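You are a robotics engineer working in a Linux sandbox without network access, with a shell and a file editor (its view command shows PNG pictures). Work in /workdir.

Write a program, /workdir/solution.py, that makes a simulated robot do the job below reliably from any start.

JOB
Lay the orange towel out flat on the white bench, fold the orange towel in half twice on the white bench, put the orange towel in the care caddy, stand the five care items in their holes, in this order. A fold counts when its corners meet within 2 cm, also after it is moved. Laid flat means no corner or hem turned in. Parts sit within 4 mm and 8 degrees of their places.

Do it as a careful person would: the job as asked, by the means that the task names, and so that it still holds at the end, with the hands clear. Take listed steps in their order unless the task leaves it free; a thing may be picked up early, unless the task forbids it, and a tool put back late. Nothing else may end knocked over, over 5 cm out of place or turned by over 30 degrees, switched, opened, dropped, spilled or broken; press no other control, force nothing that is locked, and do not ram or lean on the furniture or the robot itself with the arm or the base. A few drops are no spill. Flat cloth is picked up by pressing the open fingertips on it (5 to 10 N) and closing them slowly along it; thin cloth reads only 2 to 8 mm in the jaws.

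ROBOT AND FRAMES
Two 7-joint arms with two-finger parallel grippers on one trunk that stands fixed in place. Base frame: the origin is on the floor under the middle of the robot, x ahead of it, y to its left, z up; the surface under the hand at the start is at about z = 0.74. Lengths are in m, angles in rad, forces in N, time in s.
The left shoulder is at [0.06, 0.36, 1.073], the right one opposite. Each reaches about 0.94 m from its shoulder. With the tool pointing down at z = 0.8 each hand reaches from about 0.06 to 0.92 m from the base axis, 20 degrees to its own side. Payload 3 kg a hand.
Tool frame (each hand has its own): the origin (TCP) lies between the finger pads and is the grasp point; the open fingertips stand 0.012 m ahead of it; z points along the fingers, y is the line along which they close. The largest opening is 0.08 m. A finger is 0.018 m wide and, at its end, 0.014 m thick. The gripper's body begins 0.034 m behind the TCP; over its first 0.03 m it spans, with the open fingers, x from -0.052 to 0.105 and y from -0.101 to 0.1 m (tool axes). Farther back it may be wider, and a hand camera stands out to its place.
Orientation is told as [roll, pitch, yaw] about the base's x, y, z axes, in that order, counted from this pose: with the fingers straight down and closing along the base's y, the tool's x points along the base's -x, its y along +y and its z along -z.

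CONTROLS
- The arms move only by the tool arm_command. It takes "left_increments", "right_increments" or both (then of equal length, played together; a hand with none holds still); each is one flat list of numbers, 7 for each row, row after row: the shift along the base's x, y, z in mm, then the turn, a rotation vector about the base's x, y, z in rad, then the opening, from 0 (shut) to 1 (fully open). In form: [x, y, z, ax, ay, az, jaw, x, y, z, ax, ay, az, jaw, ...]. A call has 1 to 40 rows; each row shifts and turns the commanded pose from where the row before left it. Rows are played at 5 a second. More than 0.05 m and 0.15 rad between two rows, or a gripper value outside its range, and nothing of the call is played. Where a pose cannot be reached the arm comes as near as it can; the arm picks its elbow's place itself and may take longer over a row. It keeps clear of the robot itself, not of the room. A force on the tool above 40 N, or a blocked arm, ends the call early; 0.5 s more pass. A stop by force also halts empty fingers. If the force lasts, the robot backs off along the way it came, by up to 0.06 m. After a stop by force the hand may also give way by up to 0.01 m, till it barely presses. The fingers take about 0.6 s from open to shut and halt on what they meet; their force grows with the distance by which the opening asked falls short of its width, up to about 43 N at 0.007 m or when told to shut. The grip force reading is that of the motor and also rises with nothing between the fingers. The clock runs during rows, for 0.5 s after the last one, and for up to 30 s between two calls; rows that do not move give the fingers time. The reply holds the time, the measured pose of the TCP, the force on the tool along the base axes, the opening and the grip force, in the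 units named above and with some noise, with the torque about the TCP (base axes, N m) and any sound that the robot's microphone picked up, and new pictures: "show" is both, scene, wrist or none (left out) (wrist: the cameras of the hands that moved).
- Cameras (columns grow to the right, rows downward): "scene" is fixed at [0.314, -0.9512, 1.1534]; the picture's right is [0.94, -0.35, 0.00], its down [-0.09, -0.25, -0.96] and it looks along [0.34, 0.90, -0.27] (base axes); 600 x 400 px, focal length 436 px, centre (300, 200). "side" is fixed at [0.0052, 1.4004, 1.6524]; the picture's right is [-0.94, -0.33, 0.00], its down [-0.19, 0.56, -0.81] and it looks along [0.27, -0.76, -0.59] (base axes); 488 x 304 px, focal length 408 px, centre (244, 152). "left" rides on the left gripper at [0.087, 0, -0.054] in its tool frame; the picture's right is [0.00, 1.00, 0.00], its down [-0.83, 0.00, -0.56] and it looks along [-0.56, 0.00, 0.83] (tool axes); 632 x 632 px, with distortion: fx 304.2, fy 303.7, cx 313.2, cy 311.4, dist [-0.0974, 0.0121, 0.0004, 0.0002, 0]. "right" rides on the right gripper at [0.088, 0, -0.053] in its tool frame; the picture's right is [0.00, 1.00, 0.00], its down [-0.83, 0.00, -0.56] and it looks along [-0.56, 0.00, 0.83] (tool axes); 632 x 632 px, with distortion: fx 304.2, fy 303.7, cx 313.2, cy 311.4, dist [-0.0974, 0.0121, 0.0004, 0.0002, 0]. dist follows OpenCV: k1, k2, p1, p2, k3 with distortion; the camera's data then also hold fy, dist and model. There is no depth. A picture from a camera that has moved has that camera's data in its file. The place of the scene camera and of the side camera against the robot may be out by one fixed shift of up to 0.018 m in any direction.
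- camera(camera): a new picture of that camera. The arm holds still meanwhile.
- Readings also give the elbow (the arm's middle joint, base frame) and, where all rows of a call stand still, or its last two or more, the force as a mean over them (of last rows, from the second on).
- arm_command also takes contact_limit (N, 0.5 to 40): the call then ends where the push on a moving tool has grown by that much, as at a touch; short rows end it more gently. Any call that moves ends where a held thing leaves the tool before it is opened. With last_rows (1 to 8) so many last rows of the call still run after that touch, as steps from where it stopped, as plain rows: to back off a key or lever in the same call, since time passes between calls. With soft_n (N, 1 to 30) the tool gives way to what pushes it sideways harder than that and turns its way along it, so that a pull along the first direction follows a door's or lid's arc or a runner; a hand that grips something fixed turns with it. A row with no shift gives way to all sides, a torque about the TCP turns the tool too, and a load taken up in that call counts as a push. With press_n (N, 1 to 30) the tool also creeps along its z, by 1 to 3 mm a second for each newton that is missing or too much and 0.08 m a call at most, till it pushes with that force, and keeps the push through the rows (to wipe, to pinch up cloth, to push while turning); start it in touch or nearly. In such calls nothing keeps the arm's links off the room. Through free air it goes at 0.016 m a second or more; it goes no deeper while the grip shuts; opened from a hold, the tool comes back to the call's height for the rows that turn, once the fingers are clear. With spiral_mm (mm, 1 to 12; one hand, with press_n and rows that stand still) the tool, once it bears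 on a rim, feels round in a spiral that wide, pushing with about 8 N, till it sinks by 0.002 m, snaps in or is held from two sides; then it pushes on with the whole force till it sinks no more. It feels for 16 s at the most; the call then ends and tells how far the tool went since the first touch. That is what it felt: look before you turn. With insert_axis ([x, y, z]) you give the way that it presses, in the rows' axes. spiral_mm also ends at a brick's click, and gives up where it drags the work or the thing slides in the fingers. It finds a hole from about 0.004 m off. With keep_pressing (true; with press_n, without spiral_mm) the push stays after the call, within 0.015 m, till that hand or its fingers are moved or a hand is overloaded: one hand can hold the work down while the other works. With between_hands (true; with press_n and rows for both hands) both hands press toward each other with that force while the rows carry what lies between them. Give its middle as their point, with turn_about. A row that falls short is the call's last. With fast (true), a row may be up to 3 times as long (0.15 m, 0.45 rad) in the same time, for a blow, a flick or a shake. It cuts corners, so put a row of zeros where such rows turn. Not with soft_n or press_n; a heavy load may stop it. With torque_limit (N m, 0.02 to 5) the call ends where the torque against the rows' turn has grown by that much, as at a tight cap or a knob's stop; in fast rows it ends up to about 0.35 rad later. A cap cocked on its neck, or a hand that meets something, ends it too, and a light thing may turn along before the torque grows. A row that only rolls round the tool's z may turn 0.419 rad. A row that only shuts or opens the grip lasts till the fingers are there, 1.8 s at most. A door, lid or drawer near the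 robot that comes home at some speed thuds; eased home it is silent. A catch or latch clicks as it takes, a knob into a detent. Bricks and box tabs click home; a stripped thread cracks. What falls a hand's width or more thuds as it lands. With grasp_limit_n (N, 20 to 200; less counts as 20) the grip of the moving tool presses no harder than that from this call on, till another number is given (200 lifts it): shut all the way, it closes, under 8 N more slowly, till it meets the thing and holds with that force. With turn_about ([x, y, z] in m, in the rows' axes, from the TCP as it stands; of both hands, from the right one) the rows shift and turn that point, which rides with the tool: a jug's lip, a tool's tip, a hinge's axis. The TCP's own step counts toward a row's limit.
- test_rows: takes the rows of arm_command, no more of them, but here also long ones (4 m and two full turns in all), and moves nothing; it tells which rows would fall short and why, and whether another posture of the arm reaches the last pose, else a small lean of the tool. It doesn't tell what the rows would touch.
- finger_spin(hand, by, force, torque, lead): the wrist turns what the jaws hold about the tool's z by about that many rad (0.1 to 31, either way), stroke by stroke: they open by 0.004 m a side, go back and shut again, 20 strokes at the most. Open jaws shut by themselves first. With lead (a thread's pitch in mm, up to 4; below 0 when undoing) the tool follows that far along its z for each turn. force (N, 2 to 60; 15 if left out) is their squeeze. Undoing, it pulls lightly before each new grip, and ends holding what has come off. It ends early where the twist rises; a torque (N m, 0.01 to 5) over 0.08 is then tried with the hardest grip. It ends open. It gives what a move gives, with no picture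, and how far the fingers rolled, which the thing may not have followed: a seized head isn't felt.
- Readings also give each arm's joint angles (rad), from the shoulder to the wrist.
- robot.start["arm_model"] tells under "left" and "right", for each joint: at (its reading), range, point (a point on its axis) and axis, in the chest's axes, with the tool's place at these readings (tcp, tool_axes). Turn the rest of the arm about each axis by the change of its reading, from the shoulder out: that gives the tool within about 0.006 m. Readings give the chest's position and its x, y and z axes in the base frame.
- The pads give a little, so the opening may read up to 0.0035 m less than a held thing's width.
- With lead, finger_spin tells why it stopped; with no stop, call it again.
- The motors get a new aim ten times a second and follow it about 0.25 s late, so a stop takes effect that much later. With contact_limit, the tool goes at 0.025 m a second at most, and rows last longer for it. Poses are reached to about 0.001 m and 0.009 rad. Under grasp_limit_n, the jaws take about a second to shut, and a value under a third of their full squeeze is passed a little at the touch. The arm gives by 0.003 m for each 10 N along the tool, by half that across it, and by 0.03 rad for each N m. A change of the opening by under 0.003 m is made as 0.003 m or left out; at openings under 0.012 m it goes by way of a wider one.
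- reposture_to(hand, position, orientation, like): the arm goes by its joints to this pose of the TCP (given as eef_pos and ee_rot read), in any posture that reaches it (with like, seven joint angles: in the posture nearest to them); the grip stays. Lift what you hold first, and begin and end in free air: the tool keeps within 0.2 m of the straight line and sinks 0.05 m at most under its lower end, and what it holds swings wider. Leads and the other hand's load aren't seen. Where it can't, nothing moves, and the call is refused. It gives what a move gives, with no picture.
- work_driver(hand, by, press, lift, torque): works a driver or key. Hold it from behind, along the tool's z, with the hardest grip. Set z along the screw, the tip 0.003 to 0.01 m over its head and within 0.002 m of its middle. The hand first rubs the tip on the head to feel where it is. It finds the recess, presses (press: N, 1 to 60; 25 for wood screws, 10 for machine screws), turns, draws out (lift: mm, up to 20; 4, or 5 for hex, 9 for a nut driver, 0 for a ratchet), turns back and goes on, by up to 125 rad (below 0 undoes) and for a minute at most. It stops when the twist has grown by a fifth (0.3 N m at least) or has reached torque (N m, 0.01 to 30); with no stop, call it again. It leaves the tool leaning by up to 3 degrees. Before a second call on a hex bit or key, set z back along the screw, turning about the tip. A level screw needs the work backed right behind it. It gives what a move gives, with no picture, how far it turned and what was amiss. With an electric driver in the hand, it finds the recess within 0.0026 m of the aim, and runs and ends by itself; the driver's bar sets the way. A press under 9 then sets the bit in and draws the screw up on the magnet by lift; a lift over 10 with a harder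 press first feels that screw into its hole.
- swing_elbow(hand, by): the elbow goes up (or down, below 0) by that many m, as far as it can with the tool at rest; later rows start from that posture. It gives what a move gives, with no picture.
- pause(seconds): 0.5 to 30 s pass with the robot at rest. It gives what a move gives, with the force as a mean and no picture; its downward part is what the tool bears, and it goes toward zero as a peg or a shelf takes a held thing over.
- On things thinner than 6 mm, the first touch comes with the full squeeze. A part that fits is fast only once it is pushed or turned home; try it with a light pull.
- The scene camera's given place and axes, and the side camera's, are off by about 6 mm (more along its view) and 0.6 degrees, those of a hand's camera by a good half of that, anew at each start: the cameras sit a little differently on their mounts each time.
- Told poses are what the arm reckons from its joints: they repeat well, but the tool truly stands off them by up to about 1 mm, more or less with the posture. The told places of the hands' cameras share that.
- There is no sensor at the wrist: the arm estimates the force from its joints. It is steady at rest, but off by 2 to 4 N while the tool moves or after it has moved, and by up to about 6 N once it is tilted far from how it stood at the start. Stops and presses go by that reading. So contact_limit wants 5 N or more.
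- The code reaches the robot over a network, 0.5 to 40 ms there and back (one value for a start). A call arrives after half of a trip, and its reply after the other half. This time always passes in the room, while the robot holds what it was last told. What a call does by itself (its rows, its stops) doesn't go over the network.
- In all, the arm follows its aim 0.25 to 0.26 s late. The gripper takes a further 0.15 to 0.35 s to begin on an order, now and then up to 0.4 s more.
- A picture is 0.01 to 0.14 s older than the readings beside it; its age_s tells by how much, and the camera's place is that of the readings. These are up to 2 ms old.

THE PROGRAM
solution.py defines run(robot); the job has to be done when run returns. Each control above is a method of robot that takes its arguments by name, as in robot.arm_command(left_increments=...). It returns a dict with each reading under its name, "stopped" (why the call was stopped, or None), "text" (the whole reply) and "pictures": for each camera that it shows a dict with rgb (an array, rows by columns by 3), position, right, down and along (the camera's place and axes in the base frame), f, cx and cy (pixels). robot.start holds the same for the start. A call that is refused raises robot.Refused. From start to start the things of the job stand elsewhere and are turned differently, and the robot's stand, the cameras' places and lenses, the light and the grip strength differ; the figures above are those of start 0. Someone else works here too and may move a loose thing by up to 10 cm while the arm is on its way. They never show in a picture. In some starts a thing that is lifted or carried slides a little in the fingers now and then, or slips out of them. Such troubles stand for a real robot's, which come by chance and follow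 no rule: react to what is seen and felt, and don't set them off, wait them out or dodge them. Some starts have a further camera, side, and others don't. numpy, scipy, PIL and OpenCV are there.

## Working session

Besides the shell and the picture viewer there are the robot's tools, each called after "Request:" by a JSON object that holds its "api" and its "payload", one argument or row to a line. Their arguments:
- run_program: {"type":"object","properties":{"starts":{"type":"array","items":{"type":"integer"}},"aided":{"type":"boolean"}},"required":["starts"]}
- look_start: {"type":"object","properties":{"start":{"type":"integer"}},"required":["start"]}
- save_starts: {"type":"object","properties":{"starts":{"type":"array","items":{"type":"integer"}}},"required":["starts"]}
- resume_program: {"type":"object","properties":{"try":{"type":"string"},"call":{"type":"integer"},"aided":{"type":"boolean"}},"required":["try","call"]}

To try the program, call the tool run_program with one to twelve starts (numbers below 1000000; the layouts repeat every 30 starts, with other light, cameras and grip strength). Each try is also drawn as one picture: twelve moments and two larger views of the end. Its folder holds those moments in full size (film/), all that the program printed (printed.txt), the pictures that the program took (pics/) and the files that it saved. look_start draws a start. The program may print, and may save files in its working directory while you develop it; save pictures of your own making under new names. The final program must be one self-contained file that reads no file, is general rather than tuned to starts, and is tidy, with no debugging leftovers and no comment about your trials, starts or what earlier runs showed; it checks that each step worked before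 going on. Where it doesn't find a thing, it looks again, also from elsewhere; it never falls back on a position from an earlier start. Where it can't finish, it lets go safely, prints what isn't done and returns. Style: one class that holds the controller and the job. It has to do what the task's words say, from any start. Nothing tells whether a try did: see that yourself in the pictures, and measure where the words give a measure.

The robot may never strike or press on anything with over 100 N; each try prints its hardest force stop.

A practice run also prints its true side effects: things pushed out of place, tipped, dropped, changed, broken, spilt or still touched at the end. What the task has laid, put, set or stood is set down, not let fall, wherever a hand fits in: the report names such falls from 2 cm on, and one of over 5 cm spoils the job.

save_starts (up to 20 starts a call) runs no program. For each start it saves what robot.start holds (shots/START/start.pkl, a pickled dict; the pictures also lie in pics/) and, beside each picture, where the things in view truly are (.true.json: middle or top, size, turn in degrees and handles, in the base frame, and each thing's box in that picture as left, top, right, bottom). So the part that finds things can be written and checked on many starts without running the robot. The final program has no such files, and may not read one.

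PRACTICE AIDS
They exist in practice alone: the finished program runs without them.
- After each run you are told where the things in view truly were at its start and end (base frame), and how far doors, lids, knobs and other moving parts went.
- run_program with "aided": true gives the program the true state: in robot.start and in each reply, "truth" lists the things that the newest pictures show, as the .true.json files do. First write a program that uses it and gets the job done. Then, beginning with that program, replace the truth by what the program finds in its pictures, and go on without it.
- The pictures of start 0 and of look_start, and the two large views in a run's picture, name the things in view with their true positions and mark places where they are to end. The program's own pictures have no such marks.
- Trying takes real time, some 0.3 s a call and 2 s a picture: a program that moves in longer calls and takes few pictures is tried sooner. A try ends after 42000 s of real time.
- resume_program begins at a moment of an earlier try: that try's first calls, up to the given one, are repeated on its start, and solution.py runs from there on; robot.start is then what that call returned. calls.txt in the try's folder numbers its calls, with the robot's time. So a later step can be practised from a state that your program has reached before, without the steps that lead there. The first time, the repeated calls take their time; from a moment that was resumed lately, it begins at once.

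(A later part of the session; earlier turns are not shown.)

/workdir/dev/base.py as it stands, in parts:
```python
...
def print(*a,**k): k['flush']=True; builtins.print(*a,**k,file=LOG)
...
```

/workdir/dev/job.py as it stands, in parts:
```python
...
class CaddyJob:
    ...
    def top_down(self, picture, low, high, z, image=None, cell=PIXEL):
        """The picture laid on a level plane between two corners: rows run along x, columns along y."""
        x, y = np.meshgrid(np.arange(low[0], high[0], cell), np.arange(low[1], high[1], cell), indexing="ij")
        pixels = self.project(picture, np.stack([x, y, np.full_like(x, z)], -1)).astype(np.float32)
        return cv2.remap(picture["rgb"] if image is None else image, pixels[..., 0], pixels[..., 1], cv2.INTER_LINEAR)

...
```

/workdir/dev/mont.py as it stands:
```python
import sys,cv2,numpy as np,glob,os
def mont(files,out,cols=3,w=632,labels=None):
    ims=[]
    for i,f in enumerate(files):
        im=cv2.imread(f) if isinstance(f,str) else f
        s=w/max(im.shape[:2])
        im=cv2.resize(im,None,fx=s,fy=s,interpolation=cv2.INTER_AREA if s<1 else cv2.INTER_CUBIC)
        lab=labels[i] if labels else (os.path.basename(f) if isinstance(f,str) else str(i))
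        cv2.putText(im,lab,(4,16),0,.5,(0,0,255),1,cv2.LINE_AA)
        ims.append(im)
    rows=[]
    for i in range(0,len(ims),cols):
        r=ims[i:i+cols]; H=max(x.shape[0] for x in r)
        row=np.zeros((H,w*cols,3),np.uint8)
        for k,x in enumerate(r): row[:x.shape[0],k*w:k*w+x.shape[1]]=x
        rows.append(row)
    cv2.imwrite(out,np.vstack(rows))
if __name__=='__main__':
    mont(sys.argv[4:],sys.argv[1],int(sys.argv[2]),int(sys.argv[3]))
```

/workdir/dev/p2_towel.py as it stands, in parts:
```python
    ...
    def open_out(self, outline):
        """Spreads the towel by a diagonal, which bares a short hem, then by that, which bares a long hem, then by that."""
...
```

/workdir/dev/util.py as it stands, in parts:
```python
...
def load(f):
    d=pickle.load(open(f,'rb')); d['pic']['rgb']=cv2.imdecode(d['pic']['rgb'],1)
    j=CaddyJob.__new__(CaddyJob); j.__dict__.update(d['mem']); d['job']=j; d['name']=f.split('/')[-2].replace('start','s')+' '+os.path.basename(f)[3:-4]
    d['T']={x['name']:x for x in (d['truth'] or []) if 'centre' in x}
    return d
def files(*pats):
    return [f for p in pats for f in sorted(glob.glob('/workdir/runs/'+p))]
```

```bash
cd /workdir/dev; cat p2_towel.py p9_tail.py
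```

```text
    # ------------------------------------------------------------------ the towel in pictures

    def orange(self, image):
        """The largest patch that has the towel's colour."""
        red, green, blue = cv2.GaussianBlur(image.astype(np.float32) + 4, (0, 0), 0.7).transpose(2, 0, 1)
        return self.largest(self.opened((red > 1.25 * green) & (red > 1.55 * blue) & (green > 0.9 * blue), 3))

    def outline(self, picture, around=None, radius=1.0):
        """The towel's outline on the bench as points a millimetre apart, counterclockwise; or None."""
        low = np.array([self.near_x + 0.003, self.right_y + 0.003])
        high = np.array([self.near_x + 0.77, self.caddy["middle"][1] + 0.1])
        if around is not None:
            low, high = np.maximum(low, around - radius), np.minimum(high, around + radius)
        if (high - low).min() < 0.01:
            return None
        cloth = self.orange(self.top_down(picture, low, high, BENCH_Z + 0.002))
        if cloth.sum() < 400:
            return None
        contours = cv2.findContours(cloth.astype(np.uint8), cv2.RETR_EXTERNAL, cv2.CHAIN_APPROX_NONE)[0]
        points = gaussian_filter1d(low + PIXEL * max(contours, key=len)[:, 0, ::-1], 1.5, axis=0, mode="wrap")
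        points = np.vstack([points, points[:1]])
        run = np.r_[0, np.cumsum(np.linalg.norm(np.diff(points, axis=0), axis=1))]
        marks = np.arange(0, run[-1], 0.001)
        points = np.c_[np.interp(marks, run, points[:, 0]), np.interp(marks, run, points[:, 1])]
        return points if self.area(points) > 0 else points[::-1]

    @staticmethod
    def area(outline):
        return cross(outline, np.roll(outline, -1, 0)).sum() / 2

    @staticmethod
    def tip_at(outline, index, stretch=slice(6, 38)):
        """Describes the outline at a vertex: the two edges that meet there, and how much like a bare corner it is."""
        edges = []
        for way in (1, -1):
            points = outline[(index + way * np.arange(400)) % len(outline)]
            middle = points[stretch].mean(0)
            direction = np.linalg.svd(points[stretch] - middle, full_matrices=False)[2][0]
            direction *= np.sign(direction @ (middle - points[0]))
            length = 20
            while length < 390 and np.abs(cross(points[5:length + 5] - points[5], unit(
                    points[length + 4] - points[5]))).max() < 0.0018 + 2e-5 * length:
                length += 3
            edges.append((middle, direction, length / 1000))
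        (m1, d1, l1), (m2, d2, l2) = edges
        angle = np.degrees(np.arccos(np.clip(d1 @ d2, -1, 1)))
        apex = m1 + d1 * cross(m2 - m1, d2) / cross(d1, d2) if 40 < angle < 140 else outline[index]
        blunt = np.linalg.norm(outline - apex, axis=1).min()
        fault = abs(angle - 90) / 8 + max(blunt - 0.003, 0) / 0.002 + max(0.06 - min(l1, l2), 0) / 0.02
        return {"index": index, "point": apex if blunt < 0.007 else outline[index], "blunt": blunt, "angle": angle,
                "edges": (d1, d2), "lengths": (l1, l2), "inward": unit(d1 + d2), "fault": fault, "clean": fault < 1.6}

    def tips(self, outline):
        """All places where the outline turns sharply outward."""
        ahead, behind = np.roll(outline, -16, 0) - outline, outline - np.roll(outline, 16, 0)
        turn = np.arctan2(cross(behind, ahead), (behind * ahead).sum(1))
        peak = np.max([np.roll(turn, k) for k in range(-18, 19)], axis=0)
        return [self.tip_at(outline, i) for i in np.flatnonzero((turn >= peak) & (turn > 0.6))]

    def corners(self, outline):
        """The corners of a roughly rectangular outline: near left, near right, far right, far left."""
        angle = wrap(np.radians(cv2.minAreaRect((outline / PIXEL).astype(np.float32))[2]), np.pi / 2)
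        diagonals = [toward(angle + turn * np.pi / 4) for turn in (3, 5, 7, 1)]
        return [self.tip_at(outline, np.argmax(outline @ diagonal), slice(18, 70)) for diagonal in diagonals]

    def look_at_towel(self):
        """The whole outline from above, looking from other places if it isn't seen."""
        near, left = self.place_for_towel()
        middle = np.array([near + 0.13, left - 0.2])
        for shift in ((0.0, 0.0), (0.12, 0.0), (-0.05, 0.15)):
            outline = self.outline(self.look_down("right", middle + shift, 0.48))
            if outline is not None:
                return outline
        raise Unfinished("the towel was not found")

    def place_for_towel(self):
        """Where the near hem and the left edge of the flat towel go: on the bench, and in easy reach of both hands."""
        left = self.wall_y() - np.clip((self.wall_y() - self.right_y - TOWEL_LONG) / 2, 0.018, 0.04)
        near = self.near_x + 0.03
        while dist((near + FLAP, left - TOWEL_LONG + FROM_CORNER), self.shoulder["right"][:2]) < 0.36:
            near += 0.005
        return near, left

    def lies_flat(self, outline):
        """Whether the outline is the towel's whole rectangle, with no corner or hem turned in."""
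        corners = self.corners(outline)
        points = np.array([corner["point"] for corner in corners])
        sides = np.linalg.norm(np.roll(points, -1, 0) - points, axis=1) - [TOWEL_LONG, TOWEL_SHORT] * 2
        return (np.abs(sides).max() < 0.012 and self.area(outline) > 0.975 * TOWEL_LONG * TOWEL_SHORT
                and all(c["blunt"] < 0.007 and abs(c["angle"] - 90) < 8 for c in corners))

    def best_hem(self, outline):
        """The ends of the long hem that suits the two hands best, or None."""
        tips = [tip for tip in self.tips(outline) if tip["angle"] > 68]
        is_open = self.area(outline) > 0.62 * TOWEL_LONG * TOWEL_SHORT
        best, best_score = None, -np.inf
        for first, second in permutations(tips, 2):
            chord = second["point"] - first["point"]
            arc = np.roll(outline, -first["index"], 0)[:(second["index"] - first["index"]) % len(outline)]
            length = np.linalg.norm(chord)
            if not (TOWEL_LONG - (0.08 if is_open else 0.025) < length < TOWEL_LONG + 0.015
                    and (is_open or first["clean"] and second["clean"])
                    and np.abs(cross(arc - arc[0], unit(chord))).max() < 0.035):
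                continue
            ends = dict(zip(HANDS, (second, first) if chord[1] > 0 else (first, second)))
            score = 40 * length - sum(min(tip["fault"], 3) for tip in (first, second))
            if score > best_score and abs(unit(chord)[1]) > 0.6 and all(
                    self.grip_at(h, ends[h], ends[OTHER[h]]["point"]) for h in HANDS):
                best, best_score = ends, score
        return best

    def next_corner(self, outline):
        """The tip at the other end of the hem that runs from the left hand away from the robot, or None."""
        anchor = self.here("left")[:2]
        best, best_score = None, -np.inf
        for tip in self.tips(outline):
            offset = anchor - tip["point"]
            if (60 < tip["angle"] < 150 and 0.2 < np.linalg.norm(offset) < TOWEL_LONG + 0.01 and offset[0] < -0.13
                    and tip["edges"][0] @ unit(offset) > np.cos(0.45 if tip["angle"] < 115 else 0.3)
                    and self.grip_at("right", tip, anchor)):
                score = 2 * heading(-offset) - min(tip["fault"], 3)
                if score > best_score:
                    best, best_score = tip, score
        return best

    # ------------------------------------------------------------------ handling cloth

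    def holds_cloth(self, hand):
        return self.jaw[hand] == 0 and 0.0012 < self.width(hand) < 0.015

    def grip_at(self, hand, tip, partner=None):
        """How a hand can pinch a tip, or None: the spot, the line that the jaws close on, and the way into the cloth.

        A corner is taken by the hem that runs to the partner if there is room, a narrow tip by its middle.
        """
        grips = [(tip["point"] + 0.028 * tip["inward"], tip["inward"], np.zeros(2))]
        if tip["angle"] > 68:
            merits = tip["lengths"] if partner is None else [edge @ (partner - tip["point"]) for edge in tip["edges"]]
            first = int(np.argmax(merits))
            grips = []
            for along, sign in ((tip["edges"][first], 1), (tip["edges"][1 - first], -1)):
                inside = perp(along) * np.sign(perp(along) @ tip["inward"])
                grips.append((tip["point"] + FROM_CORNER * along + FROM_HEM * inside, sign * along, inside))
        return next((grip for grip in grips if self.can_pinch(hand, grip)), None)

    def can_pinch(self, hand, grip):
        """Whether the hand gets there, with both fingers on the bench and clear of the caddy."""
        spot, along, _ = grip
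        for side in (-1, 1):
            finger = spot + side * (PINCH_GAP / 2 + 0.018) * perp(along)
            offset = finger - self.caddy["middle"]
            local = np.abs([offset @ self.caddy["along"], cross(self.caddy["along"], offset)])
            if (local < np.divide(CADDY_SIZE, 2) + 0.018).all():
                return False
        return self.reaches(hand, spot) and spot[0] > self.near_x + 0.01 and spot[1] > self.right_y + 0.005

    def facing(self, hand, xy, along):
        """The yaw at which the hem in a hand's jaws runs that way."""
        middle = self.middle_yaw(hand, xy)
        return self.allowed_yaw(hand, xy, middle + wrap(heading(along) + self.twist[hand] - middle))

    def hover(self, hand, grip):
        spot, along, _ = grip
        self.twist[hand] = 0.0 if abs(wrap(heading(along) - self.middle_yaw(hand, spot))) < 1.9 else np.pi
        self.jaw[hand] = PINCH_GAP
        return self.travel(hand, self.aloft(hand, spot, BENCH_Z + 0.1, self.facing(hand, spot, along)), BENCH_Z + 0.15)

    def pinch(self, grips):
        """Presses the open fingertips on the cloth, closes them slowly along it and lifts it a little."""
        hands = list(grips)
        self.jaw.update(dict.fromkeys(hands, PINCH_GAP))
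        down = {h: [pose(grip[0], BENCH_Z + z, self.here(h)[5]) for z in (0.055, TIP + 0.011)] for h, grip in grips.items()}
        if self.move(down, step=0.02):
            gaps = [PINCH_GAP] * 6 + list(np.linspace(PINCH_GAP, 0.008, 4))
            self.play({h: [[0] * 6 + [gap] for gap in gaps] for h in hands}, press_n=8)
            self.set_jaws(hands, 0.0)
            self.move({h: [pose(self.here(h), self.here(h)[2] + 0.014, self.here(h)[5])] for h in hands}, step=0.01, rest=1)
        self.let_go([h for h in hands if not self.holds_cloth(h)])

    def let_go(self, hands):
        if hands:
            self.set_jaws(hands, 0.045)
            self.move({h: [self.aloft(h, self.here(h), self.here(h)[2] + 0.08, self.here(h)[5])] for h in hands}, step=0.03)

    def take(self, tips, partner=None):
        """Pinches the cloth at a tip for each hand, after a close look to see that the tips are still there."""
        grips = {h: self.grip_at(h, tip, tips[OTHER[h]]["point"] if len(tips) > 1 else partner) for h, tip in tips.items()}
        if not (all(grips.values()) and all(self.hover(h, grips[h]) for h in tips)):
            return False
        for deeper in (0.0, 0.005, 0.015):
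            now = {}
            for hand, tip in tips.items():
                if not self.holds_cloth(hand):
                    outline = self.outline(self.snap(hand), tip["point"], 0.08)
                    if outline is None or np.linalg.norm(outline - tip["point"], axis=1).min() > 0.03:
                        return False
                    shifts = [seen["point"] - tip["point"] for seen in self.tips(outline)
                              if dist(seen["point"], tip["point"]) < 0.02 and seen["inward"] @ tip["inward"] > 0.95
                              and max(seen["fault"], tip["fault"]) < 3]
                    spot, along, inside = grips[hand]
                    now[hand] = (spot + sum(shifts[:1]) + deeper * tip["inward"], along, inside)
            if not all(self.can_pinch(h, grip) for h, grip in now.items()):
                return False
            self.pinch(now)
            if all(self.holds_cloth(h) for h in tips):
                return True
        return False

    def shake(self, hands):
        """Shakes the hanging towel out, so that bent hems and corners fall straight, and lets it come to rest."""
        strokes = [-70, 0] + [140, 0, -140, 0] * 2 + [120, 0, -80, 0, 30] + [0] * 10
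        self.play({h: [[dx, 0, 0, 0, 0, 0, 0] for dx in strokes] for h in hands}, fast=True)
        return all(self.holds_cloth(h) for h in hands)

    def put_down(self):
        """Lowers whatever cloth the hands still hold on the free part of the bench, and lets go."""
        near, left = self.place_for_towel()
        spots = {"left": (near + 0.05, left - 0.07), "right": (near + 0.05, left - 0.3)}
        holding = [h for h in HANDS if self.holds_cloth(h)]
        if any(self.here(h)[2] > BENCH_Z + 0.06 for h in holding):
            self.move({h: [self.aloft(h, spots[h], BENCH_Z + 0.04, self.here(h)[5])] for h in holding}, step=0.03)
        self.let_go([h for h in HANDS if self.jaw[h] == 0])

    # ------------------------------------------------------------------ laying the towel flat

    def hanging_spot(self):
        return np.array([0.52, min(self.wall_y() - 0.1, -0.12), 1.47])

    @staticmethod
    def level(hand, point, back=0.0):
        """A pose with the fingers nearly level and pointing across the bench, so far short of a point."""
        yaw = -SIDE[hand] * 1.3
        return tilted(point[:2] - back * toward(yaw), point[2], yaw, 1.3)

    def lowest_line(self, picture, spot):
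        """The sight line to the lowest point of the towel that hangs under a spot, or None."""
        sure = self.orange(picture["rgb"][:345])
        if sure.sum() < 150:
            return None
        red, green, blue = self.balanced(picture)[:345].transpose(2, 0, 1)      # seen edge on, the cloth is paler
        labels = cv2.connectedComponents((sure | (red > 1.04 * green) & (red > 1.2 * blue)).astype(np.uint8))[1]
        cloth = (labels == labels[sure][0]) & (cv2.distanceTransform((~sure).astype(np.uint8), cv2.DIST_L2, 3) < 60)
        lines = self.sight_lines(picture, np.argwhere(cloth)[:, ::-1]) @ picture["axes"]
        offset = spot[:2] - picture["position"][:2]
        lines *= (offset @ offset / np.maximum(lines[:, :2] @ offset, 1e-6))[:, None]
        bottom = lines[np.argmin(lines[:, 2])]
        near = lines[(np.linalg.norm(lines - bottom, axis=1) < 0.03) & (lines[:, 2] < bottom[2] + 0.015)]
        return np.r_[near[:, :2].mean(0), bottom[2]]

    def lowest_point(self, hand):
        """Where the towel in the other hand ends, from two pictures side by side; or None."""
        spot, sights = self.hanging_spot(), []
        height = spot[2] - 0.38
        for side in (-1, 1, -1, 1):
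            self.go(hand, self.level(hand, np.array([spot[0] + 0.06 * side, spot[1], height + 0.03]), 0.17),
                    rest=2 if sights else 15)
            picture = self.snap(hand)
            line = self.lowest_line(picture, spot)
            if line is None:
                height, sights = min(height + 0.1, spot[2] - 0.22), []
                continue
            sights.append((picture["position"], line))
            height = np.clip(picture["position"][2] + line[2], spot[2] - 0.48, spot[2] - 0.22)
            if len(sights) > 1:
                (a, u), (b, v) = sights[-2:]
                ends = a + u * cross(b - a, v) / cross(u, v), b + v * cross(b - a, u) / cross(u, v)
                if dist(*ends) < 0.035 and dist(ends[0][:2], spot[:2]) < 0.15:
                    return min(ends, key=lambda end: end[2])
        return None

    def take_lowest(self, hand):
        """The other hand lets the towel hang, and this one takes its lowest corner."""
        holder, spot = OTHER[hand], self.hanging_spot()
        self.jaw[hand], self.twist[hand] = OPEN, 0.0
        self.move({holder: [self.level(holder, spot)], hand: [self.level(hand, spot - [0, 0, 0.33], 0.22)]})
        for _ in range(3):
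            if not self.shake([holder]):
                break
            tip = self.lowest_point(hand)
            if tip is not None:
                grip = tip + [0, 0, 0.016]
                self.go(hand, self.level(hand, grip, 0.08), self.level(hand, grip, -0.002), step=0.025)
                self.set_jaws([hand], 0.0)
                if self.holds_cloth(hand):
                    return True
                self.set_jaws([hand], OPEN)
                self.go(hand, self.level(hand, grip, 0.22))
        return False

    def hand_over(self, hand):
        """Of two hands that hold the towel one above the other, the lower goes up and the upper lets go."""
        spot, other = self.hanging_spot(), OTHER[hand]
        self.move({hand: [self.level(hand, spot - [0, 0, z], back) for z, back in ((0.2, 0.04), (0.05, 0.0))],
                   other: [self.level(other, spot - [0, 0, z], 0.14) for z in (0.05, 0.18)]})
        self.set_jaws([other], OPEN)

    def spread(self, span, hang, end, way, height=0.03):
        """Both hands lift the towel `span` apart so that it hangs by `hang`, shake it out and draw it along x.

        The left hand stops at `end`, at that height.
        """
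        y = {"left": end[1], "right": end[1] - span}
        start = max(end[0] - way * (hang - height + 0.09), 0.29)
        while self.stretch("left", (start, y["left"]), BENCH_Z + hang + 0.05, 0.7) > 0.69:
            start -= 0.005

        def carry(*points, **options):
            return self.move({h: [self.aloft(h, (x, y[h]), BENCH_Z + z, self.facing(h, (end[0], y[h]), (0, -SIDE[h])))
                                  for x, z in points] for h in HANDS}, **options)

        if self.here("left")[2] < BENCH_Z + 0.15:
            self.move({h: [self.aloft(h, self.here(h), BENCH_Z + 0.15, self.here(h)[5])] for h in HANDS})
        if not (carry((0.47, hang + 0.14)) and self.shake(HANDS)):
            return False
        carry((start, hang + 0.05), step=0.03, rest=6)
        return carry((start, hang + 0.015), (start + 0.06 * way, hang - 0.012), (end[0] - 0.02 * way, height + 0.005),
                     (end[0], height), step=0.02) and all(self.holds_cloth(h) for h in HANDS)

    def sweep_off(self, hands, way, height=0.006):
        """Opens the hands just over the bench and brushes the hem that stood between their fingers down flat."""
        at = {h: self.here(h) for h in hands}
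        self.move({h: [self.aloft(h, at[h], BENCH_Z + TIP + height, at[h][5])] for h in hands}, step=0.02)
        self.set_jaws(hands, 0.022)
        self.move({h: [self.aloft(h, at[h][:2] + 0.04 * np.asarray(way), BENCH_Z + TIP + z, at[h][5])
                       for z in (height, 0.08)] for h in hands}, step=0.012)

    def lay_by_hem(self, span, way):
        near, left = self.place_for_towel()
        end = (near + (FLAP if way < 0 else TOWEL_SHORT - FLAP), left - FROM_CORNER)
        if self.spread(span, TOWEL_SHORT - FLAP, end, way):
            self.sweep_off(HANDS, (way, 0))

    def apart(self):
        return dist(self.here("left")[:3], self.here("right")[:3])

    def take_diagonal(self, outline):
        """From any heap: what hangs lowest is a corner, and what hangs lowest from a corner is the opposite one."""
        middle = outline.mean(0)
        tips = [tip for tip in self.tips(outline) if self.grip_at("right", tip)]
        tips.sort(key=lambda tip: min(tip["fault"], 3) - 15 * dist(tip["point"], middle))
        if not any(self.take({"right": tip}) for tip in tips[:2]):
            return False
        self.go("right", self.aloft("right", self.here("right"), BENCH_Z + 0.35, self.here("right")[5]))
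        if not self.take_lowest("left"):
            return False
        self.hand_over("left")
        return self.take_lowest("right")

    def open_out(self, outline):
        """Spreads the towel by a diagonal, which bares a short hem, then by that, which bares a long hem, then by that."""
        near, left = self.place_for_towel()
        if not (self.take_diagonal(outline) and self.spread(0.438, 0.235, (near - 0.02, left - 0.01), -1)):
            return
        for by_short_hem in (True, False):
            self.let_go(["right"])
            at = self.here("left")
            if not by_short_hem and at[1] < -0.09:
                self.go("left", self.aloft("left", (at[0] + 0.035, -0.09), at[2] + 0.03, at[5]), step=0.02)
            tip = self.next_corner(self.look_at_towel())
            if tip is None or not self.take({"right": tip}, self.here("left")[:2]):
                return
            if not by_short_hem or self.apart() > 0.31:
                self.lay_by_hem(min(self.apart(), TOWEL_LONG - 2 * FROM_CORNER), 1)
                return
            end = (max(self.near_x + 0.02, 0.33), max(left - 0.07, -0.21))
            if not self.spread(self.apart(), TOWEL_LONG - FLAP, end, -1, 0.08):
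                return

    def lay_flat(self):
        """Opens the towel out and lays it by a long hem again and again until it lies flat; returns its outline."""
        relaid = 0
        for _ in range(14):
            self.put_down()
            self.park("left")
            outline = self.look_at_towel()
            if self.lies_flat(outline):
                return outline
            ends = self.best_hem(outline) if relaid < 8 else None
            relaid = relaid + 1 if ends else 0
            if ends is None:
                self.open_out(outline)
            elif self.take(ends):
                clean = all(tip["clean"] for tip in ends.values())
                span = min(self.apart() + (0.015 if clean else 0.0), TOWEL_LONG - 2 * FROM_CORNER - 0.003)
                self.lay_by_hem(span, -1 if clean and relaid % 4 else 1)
        raise Unfinished("the towel could not be laid flat")

    def run(self):
        self.survey()
        self.lay_flat()


def run(robot):
    CaddyJob(robot).run()
```

```bash
cd /workdir/dev; cat hooks.py; cat e12.py; cat e16.py e18.py; cat build.sh flow.sh
```

```text
# ======== development wrapper ========
import pickle, time, sys, traceback
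np.set_printoptions(precision=3, suppress=True, linewidth=200)
LOG = open('log.txt', 'w')
def log(*a): print(*a, file=LOG, flush=True)
def short(v):
    if isinstance(v, Item): return v.name.split()[0]
        if 'rgb' in v: return '<pic>'
        if 'fault' in v: return 'tip%s a%.0f f%.1f l%.3f/%.3f' % (v['point'], v['angle'], v['fault'], *v['lengths'])
        return '{' + ', '.join('%s: %s' % (short(k), short(x)) for k, x in v.items()) + '}'
    if isinstance(v, np.ndarray): return str(v) if v.size < 13 else '<%s>' % (v.shape,)
    if isinstance(v, (list, tuple)): return '(' + ', '.join(short(x) for x in v) + ')'
    if isinstance(v, float): return '%.4f' % v
    return str(v)
class Dev(CaddyJob):
    n = 0; calls = 0; truth = None; t0 = time.time()
    def __init__(self, robot):
        if 'arm_model' not in robot.start:
            robot.start['arm_model'] = {h: {'point': [[0.06, 0.36 * SIDE[h], 0]] * 2} for h in HANDS}
        CaddyJob.__init__(self, robot)
        if 'MEM' in globals() and robot.start['time_s'] > 1:
            self.__dict__.update({k: v for k, v in pickle.loads(MEM).items() if k not in ('jaw', 'n', 'calls')})
            self.calls = CALLS
            self.jaw = {h: 0.0 if self.width(h) < 0.012 else min(self.width(h), OPEN) for h in HANDS}
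    def view(self, cam, name):
        p = self.call('camera', camera=cam)['pictures'][cam]; self.n += 1
        cv2.imwrite('my_%03d_%s_%s.png' % (self.n, cam, name), p['rgb'][:, :, ::-1]); t = self.thing('orange towel')
        log('   VIEW', self.n, '#%d' % self.calls, cam, name, t and (t['own_corners'], t['lies_open']))
    def call(self, control, **a):
        r = CaddyJob.call(self, control, **a); self.calls += 1; s = self.state
        if r.get('truth'): self.truth = r['truth']
        if control != 'camera':
            hs = [h for h in HANDS if h + '_increments' in a or a.get('hand') == h] or HANDS
            opt = {k: v for k, v in a.items() if 'increments' not in k}
            log('      #%d t=%.1f' % (self.calls, s['time_s']), *['%s%s F%s w%.4f g%.0f' % (h[0], self.here(h), s[h + '_force'], self.width(h), s[h + '_gripper_force']) for h in hs], opt or '', 'Q', *[np.round(s[h + '_joint angles'], 2) for h in hs])
            ex = [l for l in r['text'].split('\n') if l.strip() and not l.startswith(('time_s', 'left_', 'right_', 'chest ', 'left joints allow', 'right joints allow', 'stops so far'))]
            if ex: log('      TEXT', ex)
        return r
    def find_items(self):
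        places = CaddyJob.find_items(self); T = {x['name']: x for x in (self.truth or []) if 'centre' in x}
        log('ERRS', *['%s%s' % (i.name[:4], (1000 * (p - [*T[i.name]['centre'][:2], T[i.name]['foot_top_z'][0] + i.mark])).round(0).astype(int) if i.name in T else p) for i, p in places.items()], 'CADDY', 'care caddy' in T and (1000 * (self.caddy['middle'] - T['care caddy']['centre'][:2])).round(1))
        return places
    def thing(self, name):
        l = [x for x in (self.truth or []) if x['name'] == name]
        return l[-1] if l else None
    def snap(self, hand):
        p = CaddyJob.snap(self, hand); self.n += 1; f = sys._getframe(1)
        while f.f_code.co_name in ('look_down', 'w', 'look_at_towel', 'limited', '<listcomp>', '<genexpr>', 'look_over'): f = f.f_back
        q = dict(p); q['rgb'] = cv2.imencode('.png', p['rgb'])[1]
        pickle.dump(dict(pic=q, truth=self.truth, hand=hand, poses={h: self.here(h) for h in HANDS}, widths={h: self.width(h) for h in HANDS},
                         mem={k: v for k, v in self.__dict__.items() if k not in ('robot', 'state', 'truth')}), open('my_%03d_%s_%s.pkl' % (self.n, hand[0], f.f_code.co_name), 'wb'))
        t = self.thing('orange towel')
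        log('   PIC', self.n, '#%d' % self.calls, hand, f.f_code.co_name, t and (t['own_corners'], t['lies_open']))
        return p
def traced(name):
    fn = getattr(CaddyJob, name)
    def w(self, *a, **k):
        quiet = name in QUIET
        if not quiet: log('>', name, *[short(x) for x in a if not (isinstance(x, dict) and len(x) > 2 and isinstance(next(iter(x)), Item))], short(k) if k else '')
        r = fn(self, *a, **k)
        log('<', name, short(r), *(['w=%.4f' % self.width(a[0])] if name == 'pinch' else []), *([] if quiet else ['t=%.0f #%d real=%.0f' % (self.state['time_s'], self.calls, time.time() - self.t0)]))
        return r
    setattr(Dev, name, w)
QUIET = 'fit_edges next_corner best_hem lies_flat calibrate find_bench find_caddy'.split()
for _n in QUIET + 'stand insert set_upright set_down close_on take_lowest lowest_point open_out spread take take_diagonal lay_flat'.split() + globals().get('MORE', []):
    if hasattr(CaddyJob, _n): traced(_n)
def run(robot):
    job = Dev(robot)
    try:
        globals().get('experiment', Dev.run)(job)
    except Exception:
        log(traceback.format_exc()); print(traceback.format_exc().strip().split('\n')[-1])
    log('END', short({k: v for k, v in job.__dict__.items() if k in ('mount', 'near_x', 'right_y', 'caddy')}))
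def cn(job, cam='scene', name='x'):
    job.view(cam, name)
    return np.array(job.thing('orange towel')['own_corners'])[:, :2]
def pinch_all(job, grips, opening=0.034, press=6, thick=0.002):
    hands = list(grips); tilt = thick / 0.03
    for h in hands: job.jaw[h] = opening
    job.move({h: [pose(s - opening / 2 * i, BENCH_Z + z, job.here(h)[5], tilt * i) for z in (0.055, TIP + 0.009 + thick)] for h, (s, i) in grips.items()}, step=0.02)
    gaps = np.linspace(opening, 0.008, 4)[1:]
    job.play({h: [[0] * 6 + [opening]] * 4 + [[*(1000 * (opening - 0.004) / 6 * i), 0, 0, 0, 0, g] for g in gaps] for h, (s, i) in grips.items()}, press_n=press)
    job.set_jaws(hands, 0.0)
    job.move({h: [pose(job.here(h), job.here(h)[2] + 0.012, job.here(h)[5])] for h in hands}, step=0.01, rest=1)
    assert all(job.holds_cloth(h) for h in hands)
def scoop(job, grips, flap, thick, press=6):
    hands = list(grips); opening = flap; tilt = (thick + 0.002) / (opening + 0.007)
    for h in hands: job.jaw[h] = opening
    job.move({h: [pose(s + (opening / 2 - 0.012) * i, BENCH_Z + z, job.here(h)[5], tilt * i) for z in (0.055, TIP + 0.009 + thick)] for h, (s, i) in grips.items()}, step=0.02)
    gaps = np.linspace(opening, 0.008, 4)[1:]
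    job.play({h: [[0] * 6 + [opening]] * 4 + [[*(5 * i), 0, 0, 0, 0, opening]] * 4 + [[0] * 6 + [opening]] + [[0] * 6 + [g] for g in gaps] for h, (s, i) in grips.items()}, press_n=press)
    job.set_jaws(hands, 0.0)
    job.move({h: [pose(job.here(h), job.here(h)[2] + 0.012, job.here(h)[5])] for h in hands}, step=0.01, rest=1)
    assert all(job.holds_cloth(h) for h in hands)
def carry(job, at, goal, pts):
    job.move({h: [job.aloft(h, at[h][:2] + s * (goal[h] - at[h][:2]), BENCH_Z + TIP + z, at[h][5]) for s, z in pts] for h in at}, step=0.02)
def release(job, hands, way, z):
    job.move({h: [pose(job.here(h), BENCH_Z + TIP + z, job.here(h)[5])] for h in hands}, step=0.02)
    job.set_jaws(hands, 0.022)
    job.move({h: [job.aloft(h, job.here(h)[:2] + 0.04 * way, BENCH_Z + TIP + zz, job.here(h)[5]) for zz in (z, 0.08)] for h in hands}, step=0.012)
FL = 0.02
def fold1(job):
    outline = job.look_at_towel()
    tips = [t for t in job.tips(outline) if t['angle'] < 125]
    tips.sort(key=lambda t: t['point'][0])
    src = dict(zip(('right', 'left'), sorted(tips[:2], key=lambda t: t['point'][1])))
    dst = dict(zip(('right', 'left'), sorted(tips[2:], key=lambda t: t['point'][1])))
    way = unit(sum(dst[h]['point'] - src[h]['point'] for h in HANDS))
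    grips = {}
    for h in HANDS[::-1]:
        along = unit(src[OTHER[h]]['point'] - src[h]['point'])
        grips[h] = (src[h]['point'] + FROM_CORNER * along + FL * way, way)
        job.hover(h, grips[h][0], along)
    pinch_all(job, grips)
    cn(job, 'right', 'held')
    at = {h: job.here(h) for h in HANDS}
    goal = {h: dst[h]['point'] - FL * way + FROM_CORNER * unit(dst[OTHER[h]]['point'] - dst[h]['point']) for h in HANDS}
    carry(job, at, goal, [(0.15, 0.06), (0.5, 0.11), (0.8, 0.07), (0.88, 0.045)])
    job.snap('left'); job.snap('right')
    carry(job, at, goal, [(1, 0.012)])
    release(job, HANDS, way, 0.007)
    job.park('left'); job.look_at_towel()
def rect(job):
    outline = job.look_at_towel()
    (cx, cy), sides, ang = cv2.minAreaRect((outline * 1000).astype(np.float32))
    ang = np.radians(ang) + (0 if sides[0] > sides[1] else np.pi / 2)
    way = toward(ang); way *= np.sign(way[1]); mid = np.array([cx, cy]) / 1000; half = max(sides) / 2000
    log('rect', mid, sides, way)
    return mid, half, way
def fold2(job):
    mid, half, way = rect(job)
    end = mid - (half - 0.004) * way
    pull = end[1] - (job.right_y - 0.032)
    spot = end + 0.05 * way
    job.hover('right', spot, -perp(way)); yaw = job.here('right')[5]
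    job.jaw['right'] = 0.03
    job.go('right', pose(spot, BENCH_Z + TIP + 0.014, yaw), step=0.02)
    n = int(np.ceil(pull / 0.008))
    job.play({'right': [[0] * 6 + [0.03]] * 4 + [[*(-1000 * pull / n * way), 0, 0, 0, 0, 0.03]] * n}, press_n=6)
    job.go('right', job.raised('right', 0.06))
    end = end - pull * way
    tilt = 1.1; job.jaw['right'] = 0.045
    grip = end + 0.012 * way
    job.go('right', pose(end - 0.05 * way, 0.83, yaw, tilt * way), pose(end - 0.04 * way, 0.75, yaw, tilt * way), step=0.03)
    job.go('right', pose(grip, 0.748, yaw, tilt * way), step=0.01, contact_limit=10)
    job.set_jaws(['right'], 0.0)
    job.go('right', pose(grip - 0.02 * way, 0.79, yaw), pose(grip - 0.045 * way, 0.79, yaw), step=0.015)
    c = cn(job, 'right', 'upright')
    at = {'right': job.here('right')}
    left = c[np.argsort(c[:, 1])[2:]].mean(0)
    goal = {'right': left - 0.022 * way - 0.07 * -perp(way)}
    carry(job, at, goal, [(0.15, 0.08), (0.5, 0.15), (0.8, 0.09), (0.86, 0.06), (1, 0.016)])
    release(job, ['right'], way, 0.011)
def transfer(job):
    mid, half, way = rect(job)
    end = mid - (half - 0.002) * way
    spot = end + 0.065 * way
    job.jaw['right'] = 0.04
    yaw = heading(-perp(way))
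    job.travel('right', pose(spot, 0.84, yaw))
    job.go('right', pose(spot, BENCH_Z + TIP + 0.018, yaw), step=0.02)
    pull = end[1] - (job.right_y - 0.032)
    n = int(np.ceil(pull / 0.008))
    job.play({'right': [[0] * 6 + [0.04]] * 4 + [[0, -1000 * pull / n, 0, 0, 0, 0, 0.04]] * n}, press_n=6)
    job.go('right', job.raised('right', 0.06)); cn(job, 'right', 'dragged')
    end = end - [0, pull]
    tilt = 1.1; job.jaw['right'] = 0.05
    grip = end + 0.014 * way
    job.go('right', pose(end - 0.05 * way, 0.83, yaw, tilt * way), pose(end - 0.04 * way, 0.752, yaw, tilt * way), step=0.03)
    job.go('right', pose(grip, 0.75, yaw, tilt * way), step=0.01, contact_limit=10); cn(job, 'right', 'around')
    job.set_jaws(['right'], 0.0)
    job.go('right', pose(grip, 0.8, yaw, 0.7 * way), pose(grip + 0.04 * way, 0.9, yaw, 0.2 * way), pose(grip + 0.12 * way, 1.0, yaw), step=0.02)
    cn(job, 'scene', 'hang')
    a = -job.caddy['along']; yaw2 = heading(perp(-a))
    P = lambda s, z: job.aloft('right', job.caddy_point(s, 0), z, yaw2)
    job.go('right', P(0.19, 1.0), P(0.19, 0.945), step=0.02, rest=3); cn(job, 'scene', 'beyond')
    job.go('right', P(0.08, 0.92), P(0.0, 0.86), step=0.015); cn(job, 'scene', 'rack')
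    job.go('right', P(-0.075, 0.81), P(-0.1, 0.80), P(-0.095, 0.77), step=0.015); cn(job, 'right', 'down')
    job.set_jaws(['right'], 0.024); cn(job, 'right', 'open')
    job.go('right', job.here('right') + np.r_[0.025 * a, 0, 0, 0, 0], job.here('right') + np.r_[0.025 * a, 0.1, 0, 0, 0], step=0.012); cn(job, 'right', 'up')
    job.look_down('right', job.caddy['middle'], 0.35)
def experiment(job):
    fold2(job); transfer(job)
def experiment(job):
    job.survey()
    n = [0]; orig = Dev.look_at_towel
    def limited(self, *a):
        if self.state['time_s'] > 130: raise Unfinished('time')
        return orig(self, *a)
    Dev.look_at_towel = limited
    job.lay_flat()
    print('FLAT at', job.state['time_s'], job.thing('orange towel')['lies_open'])
RNG = np.random.default_rng()
def vrelease(self, hands, way):
    v = int(RNG.integers(4)); way = np.asarray(way, float)
    log('RELEASE v%d way%+d bite%.0f/%.0f w %.1f %.1f' % (v, way[0], 1000 * FROM_HEM + 500 * PINCH_GAP, 1000 * PINCH_GAP, *[1000 * self.width(h) for h in HANDS]))
    at = {h: self.here(h) for h in hands}
    if v == 0: return CaddyJob.sweep_off(self, hands, way)
    if v == 1:
        self.set_jaws(hands, 0.04)
        self.move({h: [self.aloft(h, at[h], BENCH_Z + 0.1, at[h][5])] for h in hands}, step=0.02)
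    if v == 2:
        self.set_jaws(hands, 0.03)
        self.move({h: [self.aloft(h, at[h][:2] + d * way, BENCH_Z + z, at[h][5]) for d, z in ((0.04, 0.032), (0.04, 0.1))] for h in hands}, step=0.012)
    if v == 3:
        self.move({h: [self.aloft(h, at[h], BENCH_Z + TIP + 0.006, at[h][5])] for h in hands}, step=0.02)
        self.set_jaws(hands, 0.05)
        self.move({h: [self.aloft(h, at[h], BENCH_Z + 0.1, at[h][5])] for h in hands}, step=0.02)
Dev.sweep_off = vrelease
def experiment(job):
    job.survey()
    orig = Dev.look_at_towel
    def limited(self, *a):
        global FROM_HEM, PINCH_GAP
        if self.state['time_s'] > 520: raise Unfinished('time')
        o = orig(self, *a)
        FROM_HEM, PINCH_GAP = [(0.012, 0.04), (0.006, 0.03), (0.002, 0.04)][int(RNG.integers(3))] if self.area(o) > 0.1 else (0.012, 0.04)
        return o
    Dev.look_at_towel = limited
    flat = Dev.lies_flat
    Dev.lies_flat = lambda self, o: flat(self, o) and False
    job.lay_flat()
#!/bin/bash
# build.sh [experiment.py|-] [RUN CALL]  |  build.sh final
cd /workdir/dev
cat p[0-9]_*.py > job.py
if [ "$1" = final ]; then cp job.py ../solution.py; else
  cat job.py hooks.py > ../solution.py
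  if [ -n "$1" -a "$1" != - ]; then cat $1 >> ../solution.py; fi
  if [ -n "$2" ]; then python3 mem.py $2 $3 >> ../solution.py; fi
fi
python3 -m py_compile ../solution.py && echo built; date
#!/bin/bash
# flow.sh RUN : one line per start with the steps and their outcomes
for d in /workdir/runs/$1*; do echo -n "$(basename $d | cut -d_ -f2): "; grep -E "^< |TEXT" $d/log.txt | grep -vE "calibrate|find_|lies_flat F|fit_edges|open_out|take_diag|Move|allow" | awk '/TEXT/{if(/force/)printf "!F "; else if(/left the tool/)printf "!L "; else printf "!%s ",$2 $3 $4; next} {n=$2; r=$3; c=$(NF-1); if(n=="best_hem"||n=="next_corner") printf "%s%s ",substr(n,1,4),(r=="None"?"-":"+"); else printf "%s%s%s ",n,(r=="False"?"-":""),c}'; echo; done
```

```bash
cd /workdir/dev; cat seq.py t13.py util.py show.py; ls /workdir /workdir/dev; df -h /workdir | tail -1
```

```text
from util import *
import re
# seq.py run... : one line of small top-down pictures per overview look
ims=[];lab=[]
W=int(sys.argv[2]); cols=int(sys.argv[1])
for r in sys.argv[3:]:
    for f in files(r+'/my_*.pkl'):
        if re.search('survey|lowest|take.pkl|take_tip|genexpr|look_for',f): continue
        d=load(f); j=d['job']; low=np.array([j.near_x-.01,j.right_y-.02]); im=j.top_down(d['pic'],low,low+[.52,.48],.742).copy()
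        px=lambda p:tuple(int(v) for v in ((np.array(p[:2])-low)*1000)[::-1])
        ol=j.outline(d['pic'])
        if ol is not None:
            for t in j.tips(ol): cv2.circle(im,px(t['point']),9,(0,255,0) if t['clean'] else (0,0,255),2)
        t=d['T'].get('orange towel')
        if t:
            for c in t['own_corners']: cv2.circle(im,px(c),4,(0,0,0),-1)
        ims.append(im[:,:,::-1].copy()); lab.append('%s #%d %s%s %s'%(r.split('start')[1],j.calls,d['hand'][0],os.path.basename(f)[9],t['lies_open'] if t else ''))
mont(ims,'/workdir/v/a.png',cols,W,lab); print(len(ims))
from util import *
ims=[];lab=[]
for f in files(*sys.argv[1:]):
    d=load(f); j=d['job']; 
    if d['poses']['left'][2]>0.8: continue
    A=d['poses']['left'][:2]; low=A+[-0.04,-0.42]; im=j.top_down(d['pic'],low,low+[.3,.42],.745)
    g=np.log(im[...,0].astype(np.float32)+4); e=np.clip(128+(cv2.GaussianBlur(g,(0,0),1)-cv2.GaussianBlur(g,(0,0),6))*900,0,255).astype(np.uint8)
    ims.append(cv2.cvtColor(e,cv2.COLOR_GRAY2BGR)); lab.append(d['name'][4:12])
mont(ims,'/workdir/v/a.png',5,380,lab)
import sys,glob,pickle,os,cv2,numpy as np
sys.path.insert(0,'/workdir/dev')
from mont import mont
from job import *
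np.set_printoptions(precision=4,suppress=True,linewidth=200)
def load(f):
    d=pickle.load(open(f,'rb')); d['pic']['rgb']=cv2.imdecode(d['pic']['rgb'],1)
    j=CaddyJob.__new__(CaddyJob); j.__dict__.update(d['mem']); d['job']=j; d['name']=f.split('/')[-2].replace('start','s')+' '+os.path.basename(f)[3:-4]
    d['T']={x['name']:x for x in (d['truth'] or []) if 'centre' in x}
    return d
def files(*pats):
    return [f for p in pats for f in sorted(glob.glob('/workdir/runs/'+p))]
from util import *
# show.py cols w [o] patterns : raw pictures, or top-down with tips when 'o' is given
a=sys.argv[3:]; o=a[0]=='o'; ims=[];lab=[]
for f in files(*a[o:]):
    if f.endswith('.png'): ims.append(cv2.imread(f)); lab.append(f[-30:]); continue
    d=load(f); im=d['pic']['rgb']; j=d['job']
    if o and j.caddy:
        low=np.array([j.near_x-.02,j.right_y-.03]); im=j.top_down(d['pic'],low,low+[.62,.56],.742).copy()
        px=lambda p:tuple(int(v) for v in ((np.array(p[:2])-low)*1000)[::-1])
        ol=j.outline(d['pic'])
        if ol is not None:
            for t in j.tips(ol):
                cv2.circle(im,px(t['point']),7,(0,255,0) if t['clean'] else (0,0,255),1)
        if 'orange towel' in d['T']:
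            for c in d['T']['orange towel']['own_corners']: cv2.circle(im,px(c),2,(0,0,0),-1)
    ims.append(im[:,:,::-1].copy()); lab.append(d['name'])
mont(ims,'/workdir/v/a.png',int(sys.argv[1]),int(sys.argv[2]),lab); print(len(ims))
/workdir:
__pycache__
dev
pics
runs
shots
solution.py
start0
v

/workdir/dev:
base.py
build.sh
crop.py
e1.py
e10.py
e11.py
e12.py
e13.py
e14.py
e15.py
e16.py
e17.py
e18.py
e2.py
e3.py
e4.py
e5.py
e6.py
e7.py
e8.py
e9.py
flow.sh
hooks.py
job.py
kin.py
last.sh
lg.py
lr.sh
mem.py
mont.py
old_p2_v1.txt
old_p2_v2.txt
old_p2_v3.txt
p0_head.py
p1_motion.py
p2_towel.py
p5_items.py
p9_tail.py
pin.py
rel.py
seq.py
show.py
spk.py
t1.py
t10.py
t11.py
t12.py
t13.py
t2.py
t3.py
t4.py
t5.py
t6.py
t7.py
t8.py
t9.py
util.py
vis.py
/dev/vda        252G  4.5G   77G   6% /
```

```bash
cd /workdir/dev; cat spk.py; grep -h -B3 -A2 "TEXT.*force" /workdir/runs/040*/log.txt | grep -v "PIC\|^[<>]" | cut -c1-330 | head -50
```

```text
import re,glob,sys,numpy as np
rows=[]
for f in [f for r in sys.argv[1:] for f in sorted(glob.glob('/workdir/runs/%s*/log.txt'%r))]:
    L=open(f).read().split('\n')
    for i,l in enumerate(L):
        if "'press_n': 8}" in l and ' r[' in l and 'Q' in l:
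            p=np.array(re.search(r' r\[([^\]]*)\]',l).group(1).split(),float); q=np.array(re.findall(r'\[([^\]]*)\]',l.split('Q')[1])[-1].split(),float)
            sp=[re.search(r'at (\d+) N',x) for x in L[i+1:i+4] if 'right hand): the force' in x]
            rows.append((np.hypot(p[0]-.06,p[1]+.36),q,int(sp[0].group(1)) if sp else 0,p))
rows.sort(key=lambda r:r[0])
np.set_printoptions(precision=2,suppress=True)
for a,b in ((0,.3),(.3,.33),(.33,.345),(.345,.36),(.36,.375),(.375,.39),(.39,.42),(.42,.47),(.47,.8)):
    R=[r for r in rows if a<=r[0]<b]
    if R: print(a,b,len(R),[r[2] for r in R if r[2]],np.median([r[1] for r in R],axis=0))
for r in rows:
    if r[2]: print('%.3f'%r[0],r[1],r[2])
      #216 t=491.1 r[ 0.336 -0.574  0.763 -0.001 -0.002  0.991] F[1.0, 0.7, -0.7] w0.0399 g0  Q [-0.38  0.31 -0.12  2.79  0.66  0.06 -2.14]
      #217 t=494.9 r[ 0.336 -0.574  0.752  0.     0.     0.993] F[-1.3, -1.2, -0.7] w0.0092 g1 {'press_n': 8} Q [-0.45  0.35 -0.05  2.77  0.69  0.03 -2.17]
      TEXT ['stopped in row 10 (right hand): the force on the tool passed its limit at 62 N (the readings are from after the stop); the commanded pose is now the measured one']
      #218 t=496.2 r[ 0.336 -0.574  0.752  0.     0.     0.991] F[-0.2, -0.5, 0.8] w0.0032 g44  Q [-0.45  0.35 -0.05  2.77  0.69  0.03 -2.17]
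      #219 t=497.3 r[ 0.336 -0.573  0.766  0.     0.     0.991] F[-0.3, -2.1, 1.0] w0.0032 g44  Q [-0.36  0.3  -0.14  2.79  0.64  0.07 -2.12]
--
      #85 t=202.6 r[ 0.401 -0.49   0.763 -0.005 -0.003  0.164] F[1.5, 0.8, -1.0] w0.0400 g0  Q [-0.34  0.31 -0.02  2.78  0.02  0.06 -0.54]
      #86 t=204.3 r[ 0.401 -0.49   0.754 -0.006  0.002  0.166] F[0.1, 1.3, -0.5] w0.0400 g0 {'press_n': 8} Q [-0.36  0.34  0.    2.77  0.02  0.04 -0.55]
      TEXT ['stopped in row 6 (right hand): the force on the tool passed its limit at 65 N (the readings are from after the stop); the commanded pose is now the measured one']
      #87 t=205.8 r[ 0.402 -0.49   0.754  0.002  0.     0.165] F[-1.7, 1.5, 1.5] w0.0022 g32  Q [-0.36  0.34  0.    2.77  0.02  0.03 -0.55]
      #88 t=207.0 r[ 0.401 -0.49   0.768 -0.005 -0.001  0.166] F[0.0, 3.2, -2.9] w0.0022 g32  Q [-0.35  0.29 -0.01  2.78  0.02  0.08 -0.54]
--
      #214 t=518.2 l[ 0.401 -0.05   0.763  0.002  0.001 -1.806] F[0.2, 1.9, 3.0] w0.0405 g0 r[ 0.405 -0.413  0.762 -0.007 -0.003  1.644] F[0.8, 0.1, 1.4] w0.0394 g0  Q [ 0.39  0.6   0.42  2.21 -0.59  0.43 -0.51] [-0.2   0.3   0.01  2.82 -0.17  0.03 -1.67]
      #215 t=523.8 l[ 0.4   -0.051  0.755  0.005  0.003 -1.806] F[-1.6, 0.8, 2.1] w0.0075 g0 r[ 0.405 -0.413  0.754  0.003 -0.004  1.644] F[-0.9, 0.0, 6.0] w0.0082 g0 {'press_n': 8} Q [ 0.41  0.63  0.4   2.2  -0.61  0.42 -0.5 ] [-0.18  0.33 -0.01  2.82 -0.17 -0.01 -1.66]
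      TEXT ['stopped in row 10 (right hand): the force on the tool passed its limit at 54 N (the readings are from after the stop); the commanded pose is now the measured one']
      #216 t=525.1 l[ 0.4   -0.051  0.754  0.006  0.002 -1.806] F[-0.6, 0.9, 4.2] w0.0020 g24 r[ 0.405 -0.413  0.754  0.003 -0.004  1.644] F[-0.9, 0.4, 0.5] w0.0000 g18  Q [ 0.41  0.63  0.4   2.2  -0.61  0.42 -0.5 ] [-0.18  0.33 -0.01  2.82 -0.17 -0.01 -1.66]
      #217 t=526.2 l[ 0.401 -0.051  0.768 -0.003  0.006 -1.808] F[-1.7, 0.5, 0.9] w0.0020 g24 r[ 0.406 -0.413  0.768  0.003 -0.004  1.644] F[-0.3, 1.5, -0.7] w0.0000 g19  Q [ 0.39  0.6   0.43  2.21 -0.58  0.45 -0.52] [-0.21  0.27  0.01  2.83 -0.17  0.04 -1.67]
--
      #69 t=147.2 r[ 0.428 -0.378  0.762  0.006 -0.004  0.138] F[-1.9, -1.8, 1.3] w0.0395 g0  Q [ 0.1   0.32 -0.07  2.76  0.32  0.06 -0.43]
      #70 t=150.4 r[ 0.428 -0.379  0.753  0.005  0.001  0.143] F[-2.4, -3.5, 16.4] w0.0070 g0 {'press_n': 8} Q [ 0.06  0.35 -0.03  2.75  0.33  0.03 -0.44]
      #71 t=152.0 r[ 0.428 -0.379  0.754  0.004  0.001  0.141] F[-1.2, -0.3, 3.9] w0.0025 g24  Q [ 0.06  0.35 -0.03  2.75  0.33  0.04 -0.44]
      TEXT ['stopped in row 2 (right hand): the force on the tool passed its limit at 41 N (the readings are from after the stop); the commanded pose is now the measured one']
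      #72 t=153.1 r[ 0.428 -0.378  0.768  0.004  0.001  0.143] F[-1.7, 0.0, -0.6] w0.0025 g24  Q [ 0.1   0.3  -0.08  2.77  0.31  0.08 -0.43]
--
      #179 t=460.5 r[ 0.399 -0.452  0.764  0.003  0.005  0.018] F[-0.3, 1.5, -2.2] w0.0398 g0  Q [-0.13  0.3  -0.04  2.81  0.41  0.04 -0.6 ]
      #180 t=462.1 r[ 0.399 -0.452  0.754  0.002  0.01   0.019] F[-1.4, 1.1, -0.4] w0.0398 g0 {'press_n': 8} Q [-0.18  0.34  0.01  2.79  0.42  0.02 -0.61]
      TEXT ['stopped in row 6 (right hand): the force on the tool passed its limit at 72 N (the readings are from after the stop); the commanded pose is now the measured one']
      #181 t=463.6 r[ 0.4   -0.452  0.754  0.002  0.014  0.019] F[-0.1, 1.7, 2.2] w0.0020 g22  Q [-0.19  0.34  0.02  2.79  0.42  0.02 -0.61]
      #182 t=464.8 r[ 0.4   -0.452  0.767  0.002 -0.005  0.019] F[0.0, 0.5, -3.0] w0.0020 g22  Q [-0.08  0.28 -0.09  2.81  0.39  0.05 -0.57]
```

```bash
cd /workdir/dev; ls /workdir/runs | tail -32 | tr '\n' ' '; python3 - <<'E'
from util import *
ims=[];lab=[]
for f in files('03[7-9]*/my_*open_out.pkl','040*/my_*open_out.pkl'):
    d=load(f); j=d['job']
    if d['poses']['left'][2]>0.8: continue
    low=np.array([j.near_x-.01,j.right_y-.02]); im=j.top_down(d['pic'],low,low+[.44,.5],.742).copy()
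    px=lambda p:tuple(int(v) for v in ((np.array(p[:2])-low)*1000)[::-1])
    t=d['T'].get('orange towel')
    if t:
        for c in t['own_corners']: cv2.circle(im,px(c),4,(0,0,0),-1)
    ims.append(im[:,:,::-1].copy()); lab.append(d['name'][:16])
mont(ims,'/workdir/v/a.png',7,270,lab); print(len(ims))
E
```

```text
033_start7 033_start8 034_start0 034_start13 034_start18 034_start2 034_start20 034_start3 034_start7 034_start8 035_start7 036_start7 037_start7 038_start13 038_start18 038_start2 038_start20 038_start22 038_start25 038_start3 038_start7 039_start13 039_start18 039_start22 040_start13 040_start18 040_start2 040_start20 040_start22 040_start25 040_start3 040_start7 21
```

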